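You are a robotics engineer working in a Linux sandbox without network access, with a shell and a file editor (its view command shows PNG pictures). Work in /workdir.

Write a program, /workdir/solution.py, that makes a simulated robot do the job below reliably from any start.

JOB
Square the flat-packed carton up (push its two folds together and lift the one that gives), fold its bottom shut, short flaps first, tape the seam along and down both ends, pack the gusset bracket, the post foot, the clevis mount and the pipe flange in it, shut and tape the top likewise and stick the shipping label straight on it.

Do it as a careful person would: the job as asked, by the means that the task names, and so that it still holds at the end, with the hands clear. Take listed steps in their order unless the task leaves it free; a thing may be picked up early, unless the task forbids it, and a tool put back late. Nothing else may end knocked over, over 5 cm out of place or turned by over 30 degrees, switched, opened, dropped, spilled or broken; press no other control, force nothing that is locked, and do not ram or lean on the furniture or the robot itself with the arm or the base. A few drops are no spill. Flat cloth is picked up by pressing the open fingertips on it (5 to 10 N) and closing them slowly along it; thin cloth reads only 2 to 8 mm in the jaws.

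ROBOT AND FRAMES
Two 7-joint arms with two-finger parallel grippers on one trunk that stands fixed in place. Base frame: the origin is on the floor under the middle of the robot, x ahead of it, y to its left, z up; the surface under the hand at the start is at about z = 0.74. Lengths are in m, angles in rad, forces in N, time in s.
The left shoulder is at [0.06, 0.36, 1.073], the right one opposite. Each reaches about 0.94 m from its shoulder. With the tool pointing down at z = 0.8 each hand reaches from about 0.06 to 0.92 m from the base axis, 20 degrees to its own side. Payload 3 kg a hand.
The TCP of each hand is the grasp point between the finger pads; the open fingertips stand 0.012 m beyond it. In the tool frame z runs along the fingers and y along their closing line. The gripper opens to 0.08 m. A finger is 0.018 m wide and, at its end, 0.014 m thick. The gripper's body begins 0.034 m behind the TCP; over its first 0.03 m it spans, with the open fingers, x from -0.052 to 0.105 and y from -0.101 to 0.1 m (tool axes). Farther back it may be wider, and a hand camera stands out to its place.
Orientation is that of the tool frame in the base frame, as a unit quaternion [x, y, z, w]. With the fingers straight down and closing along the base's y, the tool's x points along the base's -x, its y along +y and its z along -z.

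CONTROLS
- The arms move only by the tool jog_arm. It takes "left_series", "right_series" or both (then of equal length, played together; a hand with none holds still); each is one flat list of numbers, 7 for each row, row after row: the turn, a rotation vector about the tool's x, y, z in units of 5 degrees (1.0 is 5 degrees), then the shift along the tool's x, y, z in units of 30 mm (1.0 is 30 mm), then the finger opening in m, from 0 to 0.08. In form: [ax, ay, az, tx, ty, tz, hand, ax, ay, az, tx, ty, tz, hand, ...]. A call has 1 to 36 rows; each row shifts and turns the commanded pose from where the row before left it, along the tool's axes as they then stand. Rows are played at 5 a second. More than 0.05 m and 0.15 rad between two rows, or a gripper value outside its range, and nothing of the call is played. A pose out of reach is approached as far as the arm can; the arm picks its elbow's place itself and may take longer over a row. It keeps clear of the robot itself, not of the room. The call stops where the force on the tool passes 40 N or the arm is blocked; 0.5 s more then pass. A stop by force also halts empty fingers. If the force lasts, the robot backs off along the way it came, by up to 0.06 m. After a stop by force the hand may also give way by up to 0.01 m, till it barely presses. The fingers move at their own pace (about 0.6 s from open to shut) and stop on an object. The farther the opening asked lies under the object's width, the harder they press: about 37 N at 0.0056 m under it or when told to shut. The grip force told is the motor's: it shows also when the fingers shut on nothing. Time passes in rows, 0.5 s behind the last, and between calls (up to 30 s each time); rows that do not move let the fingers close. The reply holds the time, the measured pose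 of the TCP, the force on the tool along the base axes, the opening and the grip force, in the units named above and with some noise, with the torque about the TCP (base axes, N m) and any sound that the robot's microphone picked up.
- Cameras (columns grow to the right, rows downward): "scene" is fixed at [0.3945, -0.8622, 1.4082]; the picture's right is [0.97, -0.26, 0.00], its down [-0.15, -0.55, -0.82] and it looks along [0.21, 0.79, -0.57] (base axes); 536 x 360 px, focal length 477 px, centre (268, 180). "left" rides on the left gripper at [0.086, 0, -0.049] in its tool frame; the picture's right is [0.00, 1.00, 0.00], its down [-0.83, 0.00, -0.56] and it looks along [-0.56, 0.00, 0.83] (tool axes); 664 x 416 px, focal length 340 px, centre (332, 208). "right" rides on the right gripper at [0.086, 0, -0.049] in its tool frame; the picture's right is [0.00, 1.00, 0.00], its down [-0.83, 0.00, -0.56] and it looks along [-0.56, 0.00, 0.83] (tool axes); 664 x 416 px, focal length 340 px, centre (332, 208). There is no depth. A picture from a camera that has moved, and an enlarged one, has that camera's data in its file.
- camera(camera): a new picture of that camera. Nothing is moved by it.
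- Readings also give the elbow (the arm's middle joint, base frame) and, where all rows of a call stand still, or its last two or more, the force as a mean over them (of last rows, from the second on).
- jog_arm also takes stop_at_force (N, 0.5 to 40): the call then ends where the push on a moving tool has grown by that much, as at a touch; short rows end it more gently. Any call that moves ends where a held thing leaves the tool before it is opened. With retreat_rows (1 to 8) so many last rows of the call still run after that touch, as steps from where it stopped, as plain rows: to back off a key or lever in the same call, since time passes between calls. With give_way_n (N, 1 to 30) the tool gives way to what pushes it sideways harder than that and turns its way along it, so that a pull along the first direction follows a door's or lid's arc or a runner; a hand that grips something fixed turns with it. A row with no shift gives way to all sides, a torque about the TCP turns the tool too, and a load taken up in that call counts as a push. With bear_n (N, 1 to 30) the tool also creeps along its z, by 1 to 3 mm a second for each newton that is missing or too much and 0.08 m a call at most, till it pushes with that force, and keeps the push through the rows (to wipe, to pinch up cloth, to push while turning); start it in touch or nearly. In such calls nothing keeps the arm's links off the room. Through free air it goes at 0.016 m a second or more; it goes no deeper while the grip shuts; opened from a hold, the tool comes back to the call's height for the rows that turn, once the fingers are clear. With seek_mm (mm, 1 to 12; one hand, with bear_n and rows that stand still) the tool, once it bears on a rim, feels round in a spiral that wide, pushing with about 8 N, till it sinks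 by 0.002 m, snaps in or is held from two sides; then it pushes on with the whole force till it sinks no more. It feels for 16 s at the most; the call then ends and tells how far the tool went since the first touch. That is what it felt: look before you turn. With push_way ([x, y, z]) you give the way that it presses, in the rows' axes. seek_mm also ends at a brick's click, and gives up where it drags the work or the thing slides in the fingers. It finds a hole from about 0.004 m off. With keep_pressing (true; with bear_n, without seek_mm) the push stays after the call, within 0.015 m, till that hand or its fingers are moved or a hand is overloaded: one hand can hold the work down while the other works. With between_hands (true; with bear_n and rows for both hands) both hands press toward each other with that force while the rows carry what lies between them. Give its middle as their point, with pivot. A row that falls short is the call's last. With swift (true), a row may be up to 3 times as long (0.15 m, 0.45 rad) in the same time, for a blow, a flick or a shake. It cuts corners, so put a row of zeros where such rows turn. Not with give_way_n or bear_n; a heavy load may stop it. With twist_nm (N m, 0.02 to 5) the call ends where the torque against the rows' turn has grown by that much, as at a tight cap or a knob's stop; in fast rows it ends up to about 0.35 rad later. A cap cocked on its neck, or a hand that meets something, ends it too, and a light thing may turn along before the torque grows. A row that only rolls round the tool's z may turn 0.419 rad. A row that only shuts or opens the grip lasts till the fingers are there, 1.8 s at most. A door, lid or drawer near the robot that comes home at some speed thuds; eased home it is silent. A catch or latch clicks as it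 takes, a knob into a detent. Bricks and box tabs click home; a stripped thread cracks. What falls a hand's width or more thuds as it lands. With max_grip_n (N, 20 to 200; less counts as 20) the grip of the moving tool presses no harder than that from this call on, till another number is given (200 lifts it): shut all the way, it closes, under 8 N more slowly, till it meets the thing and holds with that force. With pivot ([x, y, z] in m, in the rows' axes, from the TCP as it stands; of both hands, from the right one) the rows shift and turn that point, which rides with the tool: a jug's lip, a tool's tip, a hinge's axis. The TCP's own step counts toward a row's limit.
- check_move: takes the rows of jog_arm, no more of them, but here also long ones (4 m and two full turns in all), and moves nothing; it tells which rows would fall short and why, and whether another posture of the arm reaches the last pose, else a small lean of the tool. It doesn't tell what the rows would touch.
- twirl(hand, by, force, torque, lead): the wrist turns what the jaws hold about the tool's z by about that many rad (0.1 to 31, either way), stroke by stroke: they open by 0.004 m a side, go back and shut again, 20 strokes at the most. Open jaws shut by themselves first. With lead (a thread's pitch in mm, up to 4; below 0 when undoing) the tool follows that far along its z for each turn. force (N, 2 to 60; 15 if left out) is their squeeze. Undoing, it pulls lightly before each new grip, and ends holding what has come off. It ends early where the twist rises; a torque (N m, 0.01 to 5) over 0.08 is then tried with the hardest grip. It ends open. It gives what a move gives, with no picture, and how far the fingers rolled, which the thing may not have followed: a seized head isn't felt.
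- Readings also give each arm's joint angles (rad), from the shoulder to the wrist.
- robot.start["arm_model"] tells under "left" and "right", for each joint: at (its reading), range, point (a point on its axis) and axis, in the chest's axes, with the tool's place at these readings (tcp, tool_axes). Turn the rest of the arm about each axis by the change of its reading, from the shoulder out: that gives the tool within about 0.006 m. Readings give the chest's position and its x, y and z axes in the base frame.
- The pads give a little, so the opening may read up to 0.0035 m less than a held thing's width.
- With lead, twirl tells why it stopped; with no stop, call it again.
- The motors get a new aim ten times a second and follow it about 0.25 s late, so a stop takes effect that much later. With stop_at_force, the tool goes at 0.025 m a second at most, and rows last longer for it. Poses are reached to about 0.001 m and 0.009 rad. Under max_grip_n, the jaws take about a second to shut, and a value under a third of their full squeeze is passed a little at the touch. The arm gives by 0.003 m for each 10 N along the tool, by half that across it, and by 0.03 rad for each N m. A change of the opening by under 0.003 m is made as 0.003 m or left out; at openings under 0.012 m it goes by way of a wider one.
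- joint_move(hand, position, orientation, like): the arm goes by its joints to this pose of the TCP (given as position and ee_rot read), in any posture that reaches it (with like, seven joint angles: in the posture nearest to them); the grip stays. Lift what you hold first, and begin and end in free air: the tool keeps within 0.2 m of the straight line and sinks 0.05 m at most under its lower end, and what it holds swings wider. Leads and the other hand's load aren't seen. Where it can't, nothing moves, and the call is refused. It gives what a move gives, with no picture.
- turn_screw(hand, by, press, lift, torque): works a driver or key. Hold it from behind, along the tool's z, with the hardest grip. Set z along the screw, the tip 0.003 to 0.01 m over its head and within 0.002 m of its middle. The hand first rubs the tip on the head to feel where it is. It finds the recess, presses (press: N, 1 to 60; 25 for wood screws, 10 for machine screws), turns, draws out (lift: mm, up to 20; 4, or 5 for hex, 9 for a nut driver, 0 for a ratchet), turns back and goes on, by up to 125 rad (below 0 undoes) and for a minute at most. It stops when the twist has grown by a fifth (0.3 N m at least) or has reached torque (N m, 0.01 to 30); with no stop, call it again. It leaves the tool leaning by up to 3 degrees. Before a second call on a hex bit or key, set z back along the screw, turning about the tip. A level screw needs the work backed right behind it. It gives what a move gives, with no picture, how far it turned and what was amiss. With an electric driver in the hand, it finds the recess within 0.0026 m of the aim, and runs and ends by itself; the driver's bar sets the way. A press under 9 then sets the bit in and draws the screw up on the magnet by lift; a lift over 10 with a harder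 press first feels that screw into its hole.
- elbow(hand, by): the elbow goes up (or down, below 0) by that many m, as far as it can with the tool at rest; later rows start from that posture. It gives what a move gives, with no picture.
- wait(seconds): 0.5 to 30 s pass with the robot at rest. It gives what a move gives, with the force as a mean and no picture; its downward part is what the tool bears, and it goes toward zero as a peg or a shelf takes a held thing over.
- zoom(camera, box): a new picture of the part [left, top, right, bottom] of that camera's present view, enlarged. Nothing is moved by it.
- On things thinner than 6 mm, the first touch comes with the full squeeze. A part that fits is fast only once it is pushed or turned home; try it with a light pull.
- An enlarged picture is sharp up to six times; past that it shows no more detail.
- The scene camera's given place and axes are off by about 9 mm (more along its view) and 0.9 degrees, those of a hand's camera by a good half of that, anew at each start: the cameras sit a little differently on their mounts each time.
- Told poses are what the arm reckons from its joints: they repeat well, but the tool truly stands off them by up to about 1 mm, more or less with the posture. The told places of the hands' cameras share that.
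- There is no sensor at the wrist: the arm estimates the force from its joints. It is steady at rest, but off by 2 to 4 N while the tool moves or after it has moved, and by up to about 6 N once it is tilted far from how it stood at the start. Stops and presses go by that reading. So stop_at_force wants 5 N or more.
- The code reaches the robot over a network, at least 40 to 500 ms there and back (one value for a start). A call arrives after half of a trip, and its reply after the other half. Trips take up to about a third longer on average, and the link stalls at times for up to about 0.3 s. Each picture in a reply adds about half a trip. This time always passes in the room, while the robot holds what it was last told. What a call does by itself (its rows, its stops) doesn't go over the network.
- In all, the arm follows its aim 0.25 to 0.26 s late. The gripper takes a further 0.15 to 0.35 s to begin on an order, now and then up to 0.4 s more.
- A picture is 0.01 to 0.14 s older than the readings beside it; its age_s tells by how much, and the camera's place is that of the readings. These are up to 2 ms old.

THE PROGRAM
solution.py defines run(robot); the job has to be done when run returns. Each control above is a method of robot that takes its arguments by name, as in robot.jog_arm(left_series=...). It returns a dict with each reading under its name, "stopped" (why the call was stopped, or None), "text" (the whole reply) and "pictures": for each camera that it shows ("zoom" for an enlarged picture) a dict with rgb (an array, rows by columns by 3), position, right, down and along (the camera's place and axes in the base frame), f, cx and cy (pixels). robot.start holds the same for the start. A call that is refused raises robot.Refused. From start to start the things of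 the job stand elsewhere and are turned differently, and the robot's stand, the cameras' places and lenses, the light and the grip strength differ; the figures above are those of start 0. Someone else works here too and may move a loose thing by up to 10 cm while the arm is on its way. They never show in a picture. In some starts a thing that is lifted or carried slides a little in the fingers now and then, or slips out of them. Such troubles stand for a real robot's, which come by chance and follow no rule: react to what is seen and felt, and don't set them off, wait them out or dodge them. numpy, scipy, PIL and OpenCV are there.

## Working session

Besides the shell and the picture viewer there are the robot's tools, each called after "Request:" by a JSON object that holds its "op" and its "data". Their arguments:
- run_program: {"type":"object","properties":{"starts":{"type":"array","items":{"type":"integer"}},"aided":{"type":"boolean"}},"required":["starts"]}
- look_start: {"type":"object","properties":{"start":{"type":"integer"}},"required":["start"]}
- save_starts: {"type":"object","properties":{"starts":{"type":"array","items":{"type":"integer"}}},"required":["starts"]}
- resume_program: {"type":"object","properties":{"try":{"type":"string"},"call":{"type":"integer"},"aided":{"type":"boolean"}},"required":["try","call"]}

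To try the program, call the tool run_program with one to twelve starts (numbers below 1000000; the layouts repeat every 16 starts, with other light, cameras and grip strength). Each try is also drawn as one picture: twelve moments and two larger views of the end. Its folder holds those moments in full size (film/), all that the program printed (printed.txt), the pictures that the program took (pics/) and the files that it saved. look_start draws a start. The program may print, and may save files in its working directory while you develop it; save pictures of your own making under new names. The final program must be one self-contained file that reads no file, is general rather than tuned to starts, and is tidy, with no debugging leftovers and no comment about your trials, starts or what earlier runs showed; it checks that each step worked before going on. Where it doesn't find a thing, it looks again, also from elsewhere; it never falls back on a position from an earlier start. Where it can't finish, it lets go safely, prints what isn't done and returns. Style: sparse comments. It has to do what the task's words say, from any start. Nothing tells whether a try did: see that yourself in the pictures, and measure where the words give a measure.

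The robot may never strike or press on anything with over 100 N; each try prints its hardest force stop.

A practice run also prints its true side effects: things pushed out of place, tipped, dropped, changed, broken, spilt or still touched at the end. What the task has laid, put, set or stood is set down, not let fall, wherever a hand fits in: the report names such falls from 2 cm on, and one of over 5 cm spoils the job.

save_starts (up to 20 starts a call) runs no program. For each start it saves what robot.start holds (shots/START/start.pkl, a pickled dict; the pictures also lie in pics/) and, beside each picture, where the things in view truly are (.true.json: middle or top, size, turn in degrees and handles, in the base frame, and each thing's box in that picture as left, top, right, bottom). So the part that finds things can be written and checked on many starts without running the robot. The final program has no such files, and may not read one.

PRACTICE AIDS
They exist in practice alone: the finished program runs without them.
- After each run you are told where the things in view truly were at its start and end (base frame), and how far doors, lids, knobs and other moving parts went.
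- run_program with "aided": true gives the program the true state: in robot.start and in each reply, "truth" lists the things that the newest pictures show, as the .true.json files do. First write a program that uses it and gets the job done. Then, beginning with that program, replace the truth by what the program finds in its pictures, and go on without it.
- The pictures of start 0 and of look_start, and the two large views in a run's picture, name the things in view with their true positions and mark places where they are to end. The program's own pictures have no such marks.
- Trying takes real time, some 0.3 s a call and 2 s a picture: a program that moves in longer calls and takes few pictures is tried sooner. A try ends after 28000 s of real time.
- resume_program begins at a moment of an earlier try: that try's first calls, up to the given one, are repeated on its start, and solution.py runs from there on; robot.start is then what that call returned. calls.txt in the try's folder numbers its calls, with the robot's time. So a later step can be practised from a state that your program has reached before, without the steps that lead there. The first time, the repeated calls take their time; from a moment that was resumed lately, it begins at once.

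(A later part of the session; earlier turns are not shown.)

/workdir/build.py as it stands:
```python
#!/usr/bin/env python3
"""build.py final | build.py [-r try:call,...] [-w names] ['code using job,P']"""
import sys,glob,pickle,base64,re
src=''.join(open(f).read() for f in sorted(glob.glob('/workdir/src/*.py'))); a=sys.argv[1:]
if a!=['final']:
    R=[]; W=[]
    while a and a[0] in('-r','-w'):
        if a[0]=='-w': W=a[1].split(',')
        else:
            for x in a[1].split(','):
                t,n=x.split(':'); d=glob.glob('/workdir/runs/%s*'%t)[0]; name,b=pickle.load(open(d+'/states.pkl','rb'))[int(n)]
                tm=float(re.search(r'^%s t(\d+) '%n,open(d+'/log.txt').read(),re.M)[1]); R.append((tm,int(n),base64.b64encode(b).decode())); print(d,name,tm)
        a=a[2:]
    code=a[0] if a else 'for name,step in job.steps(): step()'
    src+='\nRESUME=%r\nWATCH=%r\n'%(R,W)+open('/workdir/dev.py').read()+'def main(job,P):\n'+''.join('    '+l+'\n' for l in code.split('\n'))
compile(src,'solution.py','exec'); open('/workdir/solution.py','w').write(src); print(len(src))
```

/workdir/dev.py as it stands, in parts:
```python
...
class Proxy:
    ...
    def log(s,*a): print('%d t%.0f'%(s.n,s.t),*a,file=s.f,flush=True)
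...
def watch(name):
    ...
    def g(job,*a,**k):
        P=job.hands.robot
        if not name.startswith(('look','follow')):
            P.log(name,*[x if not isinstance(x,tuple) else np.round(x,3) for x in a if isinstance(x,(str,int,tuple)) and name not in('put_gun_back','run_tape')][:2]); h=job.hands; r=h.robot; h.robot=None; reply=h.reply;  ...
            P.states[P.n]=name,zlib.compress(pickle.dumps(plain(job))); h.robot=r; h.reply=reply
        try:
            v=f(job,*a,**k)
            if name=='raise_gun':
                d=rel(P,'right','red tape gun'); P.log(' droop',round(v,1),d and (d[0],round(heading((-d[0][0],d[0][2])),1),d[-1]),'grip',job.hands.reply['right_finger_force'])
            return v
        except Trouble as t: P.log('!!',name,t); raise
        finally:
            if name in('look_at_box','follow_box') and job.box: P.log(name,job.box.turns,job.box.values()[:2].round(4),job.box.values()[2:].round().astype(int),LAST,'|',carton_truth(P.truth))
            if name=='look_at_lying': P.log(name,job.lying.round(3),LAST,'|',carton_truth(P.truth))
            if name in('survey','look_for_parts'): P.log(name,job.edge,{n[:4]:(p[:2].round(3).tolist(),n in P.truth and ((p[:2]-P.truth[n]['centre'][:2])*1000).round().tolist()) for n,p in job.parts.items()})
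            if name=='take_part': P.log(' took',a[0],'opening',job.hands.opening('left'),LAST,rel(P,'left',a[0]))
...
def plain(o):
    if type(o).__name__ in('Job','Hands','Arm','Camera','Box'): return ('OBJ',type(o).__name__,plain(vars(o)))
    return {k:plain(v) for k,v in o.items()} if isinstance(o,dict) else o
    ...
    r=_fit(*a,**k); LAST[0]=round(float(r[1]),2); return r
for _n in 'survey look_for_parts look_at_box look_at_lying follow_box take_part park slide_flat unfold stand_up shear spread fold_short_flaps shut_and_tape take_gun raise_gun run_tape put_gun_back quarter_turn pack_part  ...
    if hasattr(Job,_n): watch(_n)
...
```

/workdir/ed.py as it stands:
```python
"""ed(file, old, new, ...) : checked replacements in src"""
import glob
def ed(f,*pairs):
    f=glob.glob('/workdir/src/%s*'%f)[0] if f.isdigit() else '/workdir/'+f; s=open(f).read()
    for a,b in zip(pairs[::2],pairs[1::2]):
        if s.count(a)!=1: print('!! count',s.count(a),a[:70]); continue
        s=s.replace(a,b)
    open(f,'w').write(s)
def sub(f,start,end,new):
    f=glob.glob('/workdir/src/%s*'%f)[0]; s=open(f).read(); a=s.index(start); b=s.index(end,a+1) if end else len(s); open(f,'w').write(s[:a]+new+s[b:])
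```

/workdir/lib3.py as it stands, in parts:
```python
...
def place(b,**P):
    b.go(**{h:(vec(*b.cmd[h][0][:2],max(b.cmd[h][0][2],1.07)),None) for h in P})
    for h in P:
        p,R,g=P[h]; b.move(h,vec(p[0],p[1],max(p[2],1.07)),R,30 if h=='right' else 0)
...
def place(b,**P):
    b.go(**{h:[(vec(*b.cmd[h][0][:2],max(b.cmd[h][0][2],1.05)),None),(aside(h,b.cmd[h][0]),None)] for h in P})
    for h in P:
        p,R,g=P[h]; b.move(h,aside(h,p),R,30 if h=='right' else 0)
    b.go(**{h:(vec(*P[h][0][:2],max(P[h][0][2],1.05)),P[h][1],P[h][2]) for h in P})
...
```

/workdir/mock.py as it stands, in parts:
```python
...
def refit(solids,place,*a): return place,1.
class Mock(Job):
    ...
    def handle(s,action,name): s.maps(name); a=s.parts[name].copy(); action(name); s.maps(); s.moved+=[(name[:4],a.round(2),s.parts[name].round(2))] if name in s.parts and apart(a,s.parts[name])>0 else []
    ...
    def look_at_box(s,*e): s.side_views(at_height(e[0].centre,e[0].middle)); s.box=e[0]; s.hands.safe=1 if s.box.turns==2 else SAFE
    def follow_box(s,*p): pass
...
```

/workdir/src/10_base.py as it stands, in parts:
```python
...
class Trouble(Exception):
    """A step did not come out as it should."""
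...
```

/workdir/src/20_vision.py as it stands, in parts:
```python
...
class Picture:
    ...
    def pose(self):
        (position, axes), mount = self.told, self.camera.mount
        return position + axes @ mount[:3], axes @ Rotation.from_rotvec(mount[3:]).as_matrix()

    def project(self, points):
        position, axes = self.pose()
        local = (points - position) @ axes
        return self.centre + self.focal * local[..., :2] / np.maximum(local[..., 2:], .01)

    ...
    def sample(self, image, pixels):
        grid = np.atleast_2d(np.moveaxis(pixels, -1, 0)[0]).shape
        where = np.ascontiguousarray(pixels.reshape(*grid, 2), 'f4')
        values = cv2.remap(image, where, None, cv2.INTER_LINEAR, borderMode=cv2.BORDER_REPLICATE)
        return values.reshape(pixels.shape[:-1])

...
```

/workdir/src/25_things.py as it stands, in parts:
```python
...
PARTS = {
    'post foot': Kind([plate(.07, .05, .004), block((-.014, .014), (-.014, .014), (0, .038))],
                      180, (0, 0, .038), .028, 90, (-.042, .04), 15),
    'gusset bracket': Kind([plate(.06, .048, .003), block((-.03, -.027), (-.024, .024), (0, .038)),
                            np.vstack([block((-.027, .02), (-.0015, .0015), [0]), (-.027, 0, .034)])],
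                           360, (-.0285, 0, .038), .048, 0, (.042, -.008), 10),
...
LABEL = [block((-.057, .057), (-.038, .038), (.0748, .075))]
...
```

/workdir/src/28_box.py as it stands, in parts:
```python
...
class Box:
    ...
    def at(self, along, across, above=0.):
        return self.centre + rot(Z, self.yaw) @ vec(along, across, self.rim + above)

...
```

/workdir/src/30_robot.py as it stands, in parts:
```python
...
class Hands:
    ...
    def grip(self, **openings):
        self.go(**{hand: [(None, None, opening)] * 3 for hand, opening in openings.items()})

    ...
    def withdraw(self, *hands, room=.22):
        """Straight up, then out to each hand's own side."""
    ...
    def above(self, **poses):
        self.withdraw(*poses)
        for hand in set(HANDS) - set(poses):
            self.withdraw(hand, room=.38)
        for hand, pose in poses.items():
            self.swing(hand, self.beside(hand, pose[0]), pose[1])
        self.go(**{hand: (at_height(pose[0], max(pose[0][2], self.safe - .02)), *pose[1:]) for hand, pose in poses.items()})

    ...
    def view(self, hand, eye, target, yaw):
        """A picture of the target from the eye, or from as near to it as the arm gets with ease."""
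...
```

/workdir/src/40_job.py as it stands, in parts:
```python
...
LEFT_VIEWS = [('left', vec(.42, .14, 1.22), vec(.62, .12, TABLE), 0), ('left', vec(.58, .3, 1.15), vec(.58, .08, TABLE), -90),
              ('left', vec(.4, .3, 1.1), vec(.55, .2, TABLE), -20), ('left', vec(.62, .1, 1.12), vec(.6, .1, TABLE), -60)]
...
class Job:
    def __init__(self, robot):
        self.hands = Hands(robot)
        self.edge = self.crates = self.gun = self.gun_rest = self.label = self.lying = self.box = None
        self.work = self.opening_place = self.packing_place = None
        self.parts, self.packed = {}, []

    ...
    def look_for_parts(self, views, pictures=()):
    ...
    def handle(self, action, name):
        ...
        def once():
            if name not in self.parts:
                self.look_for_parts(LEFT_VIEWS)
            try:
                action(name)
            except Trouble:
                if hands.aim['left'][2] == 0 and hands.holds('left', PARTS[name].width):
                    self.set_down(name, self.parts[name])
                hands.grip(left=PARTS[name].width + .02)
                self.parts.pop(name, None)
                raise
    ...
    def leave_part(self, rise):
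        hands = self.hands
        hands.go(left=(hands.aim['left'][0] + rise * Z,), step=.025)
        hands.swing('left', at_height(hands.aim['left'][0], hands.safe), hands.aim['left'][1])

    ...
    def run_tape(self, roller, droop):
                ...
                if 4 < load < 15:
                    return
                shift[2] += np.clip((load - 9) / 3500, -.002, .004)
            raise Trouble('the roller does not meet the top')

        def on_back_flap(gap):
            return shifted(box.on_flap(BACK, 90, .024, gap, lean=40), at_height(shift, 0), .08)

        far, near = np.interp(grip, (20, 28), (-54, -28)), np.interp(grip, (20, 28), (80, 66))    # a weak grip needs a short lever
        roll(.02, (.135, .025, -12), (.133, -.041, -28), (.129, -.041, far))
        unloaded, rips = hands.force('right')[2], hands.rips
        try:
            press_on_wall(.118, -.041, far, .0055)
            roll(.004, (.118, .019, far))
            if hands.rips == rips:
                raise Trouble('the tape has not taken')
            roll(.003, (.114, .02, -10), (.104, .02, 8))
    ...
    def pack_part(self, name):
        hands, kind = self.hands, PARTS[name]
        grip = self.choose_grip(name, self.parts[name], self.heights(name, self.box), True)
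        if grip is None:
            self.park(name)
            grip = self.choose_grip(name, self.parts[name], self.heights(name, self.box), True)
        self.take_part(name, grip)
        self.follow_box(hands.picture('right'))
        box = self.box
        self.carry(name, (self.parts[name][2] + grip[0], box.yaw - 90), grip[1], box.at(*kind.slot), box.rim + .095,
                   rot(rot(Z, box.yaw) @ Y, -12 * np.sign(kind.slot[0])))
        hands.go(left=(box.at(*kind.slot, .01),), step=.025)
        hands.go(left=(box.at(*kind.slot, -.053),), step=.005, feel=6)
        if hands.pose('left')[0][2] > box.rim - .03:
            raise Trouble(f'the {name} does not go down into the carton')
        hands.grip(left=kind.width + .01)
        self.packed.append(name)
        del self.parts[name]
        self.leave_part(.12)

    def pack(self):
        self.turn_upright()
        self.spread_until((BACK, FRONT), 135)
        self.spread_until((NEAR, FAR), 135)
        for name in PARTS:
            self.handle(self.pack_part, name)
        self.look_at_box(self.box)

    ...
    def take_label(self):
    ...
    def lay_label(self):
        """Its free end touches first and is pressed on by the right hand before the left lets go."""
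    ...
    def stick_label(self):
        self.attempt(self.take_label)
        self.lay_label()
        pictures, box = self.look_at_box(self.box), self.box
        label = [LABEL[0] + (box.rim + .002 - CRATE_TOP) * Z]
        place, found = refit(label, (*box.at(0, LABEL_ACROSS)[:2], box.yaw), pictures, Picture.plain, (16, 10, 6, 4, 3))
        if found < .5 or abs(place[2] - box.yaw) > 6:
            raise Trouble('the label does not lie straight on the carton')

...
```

```bash
cd /workdir && python3 - <<'E'
from ed import *
ed('40',"if found < .5 or abs(place[2] - box.yaw) > 6:","if found < .35 or abs(place[2] - box.yaw) > 6:",
"self.parts, self.packed = {}, []","self.parts, self.packed, self.filled = {}, [], None",
"""        if hands.pose('left')[0][2] > box.rim - .03:
            raise Trouble(f'the {name} does not go down into the carton')
        hands.grip(left=kind.width + .01)
        self.packed.append(name)
        del self.parts[name]
        self.leave_part(.12)
""","""        if hands.pose('left')[0][2] > box.rim - .012:
            raise Trouble(f'the {name} does not go down into the carton')
        hands.grip(left=kind.width + .01)
        self.leave_part(.12)
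        del self.parts[name]
        if not self.has_come_in(name):
            raise Trouble(f'the {name} is not in the carton')

    def metal_inside(self):
        \"\"\"The share of the carton's floor that is hidden by metal, seen from above.\"\"\"
        box = self.box
        picture = self.hands.view('left', box.at(0, 0, .27), box.at(0, 0), box.yaw - 90)
        floor = np.array([[box.at(along, across, -.085) for along in np.linspace(-.1, .1, 60)] for across in np.linspace(-.07, .07, 42)])
        return picture.sample(picture.plain(), picture.project(floor)).mean()

    def has_come_in(self, name):
        before, self.filled = self.filled, self.metal_inside()
        if self.filled > before + .03:
            self.packed.append(name)
        return name in self.packed
""",
"""        for name in PARTS:
            self.handle(self.pack_part, name)
""","""        self.filled = self.metal_inside()
        for name in PARTS:
            self.handle(self.pack_part, name)
""",
"""            if name not in self.parts:
                self.look_for_parts(LEFT_VIEWS)
""","""            if name not in self.parts:
                hands.withdraw('left')
                if self.box and self.has_come_in(name):
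                    return
                self.look_for_parts(LEFT_VIEWS)
""")
ed('dev.py',"            if name=='raise_gun':","            if name=='metal_inside': P.log(' inside',round(float(v),3))\n            if name=='raise_gun':",
"quarter_turn pack_part","quarter_turn pack_part metal_inside",
"if not name.startswith(('look','follow')):","if not name.startswith(('look','follow','metal')):")
E
sed -n 70,120p mock.py
```

```text
def refit(solids,place,*a): return place,1.
class Mock(Job):
    def maps(s,without=None):
        none=s.crates&False; s.hands.robot.H=dict(crate=relief(s.crates,[]),feeder=relief(none,placed(FEEDER,*s.label)),gun=relief(none,placed(GUN,*s.gun)),parts=relief(none,[x for n,p in s.parts.items() if n!=without for x in placed(PARTS[n].solids,*p)]))
    def survey(s):
        s.__dict__.update(scene(s.hands.robot.i)); s.maps(); s.hands.robot.near_gun=False; s.hands.withdraw(); s.plan_places(); s.moved=[]
    def seek(s,what,find,views,pictures=()):
        s.hands.withdraw(views[0][0]); s.hands.view(*views[0]); return s.gun if 'gun' in what else s.label
    def handle(s,action,name): s.maps(name); a=s.parts[name].copy(); action(name); s.maps(); s.moved+=[(name[:4],a.round(2),s.parts[name].round(2))] if name in s.parts and apart(a,s.parts[name])>0 else []
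    def look_at_lying(s,e): s.side_views(flat_middle(e)); s.lying=e
    def look_at_box(s,*e): s.side_views(at_height(e[0].centre,e[0].middle)); s.box=e[0]; s.hands.safe=1 if s.box.turns==2 else SAFE
    def follow_box(s,*p): pass
    def work_on_box(s,action,expected,fault,times=3): action(); s.look_at_box(*expected())
    def take_gun(s):
        r=s.hands.robot; r.near_gun=True; x=Job.take_gun(s); p,R=r.cmd['right']; r.gun=(np.vstack(placed(GUN,*s.gun))-p)@R; return x
    def put_gun_back(s,*a): Job.put_gun_back(s,*a); s.hands.robot.gun=None; s.hands.robot.near_gun=False
    def attempt(s,action,*a,**k): return action(*a)
def one(i):
    r=Fake(i); j=Mock(r); r.bind(j)
    try:
        for n,f in j.steps(): f()
    except Trouble as t: r.log[('TROUBLE',str(t))]=0,0
    return '%d t%d work%s moved %s\n   '%(i,r.t,j.work[:2].round(2),' '.join('%s(%.2f %.2f)>(%.2f %.2f)'%(m[0],*m[1][:2],*m[2][:2]) for m in j.moved))+', '.join('%s %s %d'%(*k,v[0]*1000) for k,v in r.log.items() if not re.search(SKIP,'%s %s'%k))
SKIP=os.environ.get('SKIP','take_label. l-feeder|fold_long_flaps. arms|lay_label2 arms|straight|-j[0-9]')
if __name__=='__main__':
    from multiprocessing import Pool
    for x in Pool(2).imap(one,[int(a) for a in sys.argv[1:]] or range(16)): print(x,flush=True)
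```

```bash
cd /workdir && python3 - <<'E'
from ed import *
ed('mock.py',"    def follow_box(s,*p): pass\n","""    def follow_box(s,*p): pass
    def metal_inside(s): s.hands.view('left',s.box.at(0,0,.27),s.box.at(0,0),s.box.yaw-90); return .1*(4-len(s.parts))
    def stick_label(s): s.take_label(); s.lay_label(); s.look_at_box(s.box)
""","def refit(solids,place,*a): return place,1.","def refit(solids,place,*a): return place,1.*(solids is not LABEL)")
E
time python3 mock.py 2 7 12 14 9 3 2>&1 | cut -c1-420
```

```text
2 t977 work[ 0.63 -0.15] moved post(0.64 0.14)>(0.64 0.14) clev(0.77 0.07)>(0.77 0.08) guss(0.66 0.04)>(0.59 0.21)
   run_tape0 arms 38, fold_short_flaps2 r-miss -4, run_tape2 arms 38
7 t958 work[ 0.63 -0.15] moved guss(0.59 0.07)>(0.59 0.27) clev(0.72 0.07)>(0.60 0.34)
   set_down l-crate 1, run_tape0 arms 38, fold_short_flaps2 r-miss -6, run_tape2 arms 38
12 t931 work[ 0.57 -0.14] moved guss(0.54 0.11)>(0.53 0.15)
   run_tape0 arms 38, take_part2 l-feeder 1, run_tape2 arms 38
14 t958 work[ 0.57 -0.18] moved guss(0.39 0.06)>(0.40 0.09) clev(0.52 0.04)>(0.48 0.09)
   run_tape0 r-poster -9, run_tape0 arms 38, take_part2 l-feeder 1, fold_short_flaps2 r-poster 9, run_tape2 r-poster -21, run_tape2 arms 38
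9 t957 work[ 0.59 -0.18] moved clev(0.64 0.04)>(0.65 0.09) guss(0.53 0.01)>(0.51 0.04)
   take_part l-feeder 2, set_down l-feeder -5, raise_gun0 r-crate -47, run_tape0 arms 38, lay_gun0 r-crate -65, take_part2 l-feeder 0, raise_gun2 r-crate -47, run_tape2 arms 38, lay_gun2 r-crate -65
3 t985 work[ 0.6  -0.18] moved post(0.53 0.08)>(0.55 0.09) clev(0.70 0.04)>(0.69 0.08) guss(0.56 -0.01)>(0.63 0.14)
   take_part l-feeder -13, set_down l-feeder -5, run_tape0 arms 38, take_part2 l-feeder 0, run_tape2 arms 38
real	0m20.751s
user	0m38.345s
sys	0m0.160s
```

```bash
cd /workdir && python3 - <<'E'
from ed import *
ed('40',"(20, 28), (-54, -28))","(20, 28), (-48, -28))")
E
./build.py
```

```text
84760
```

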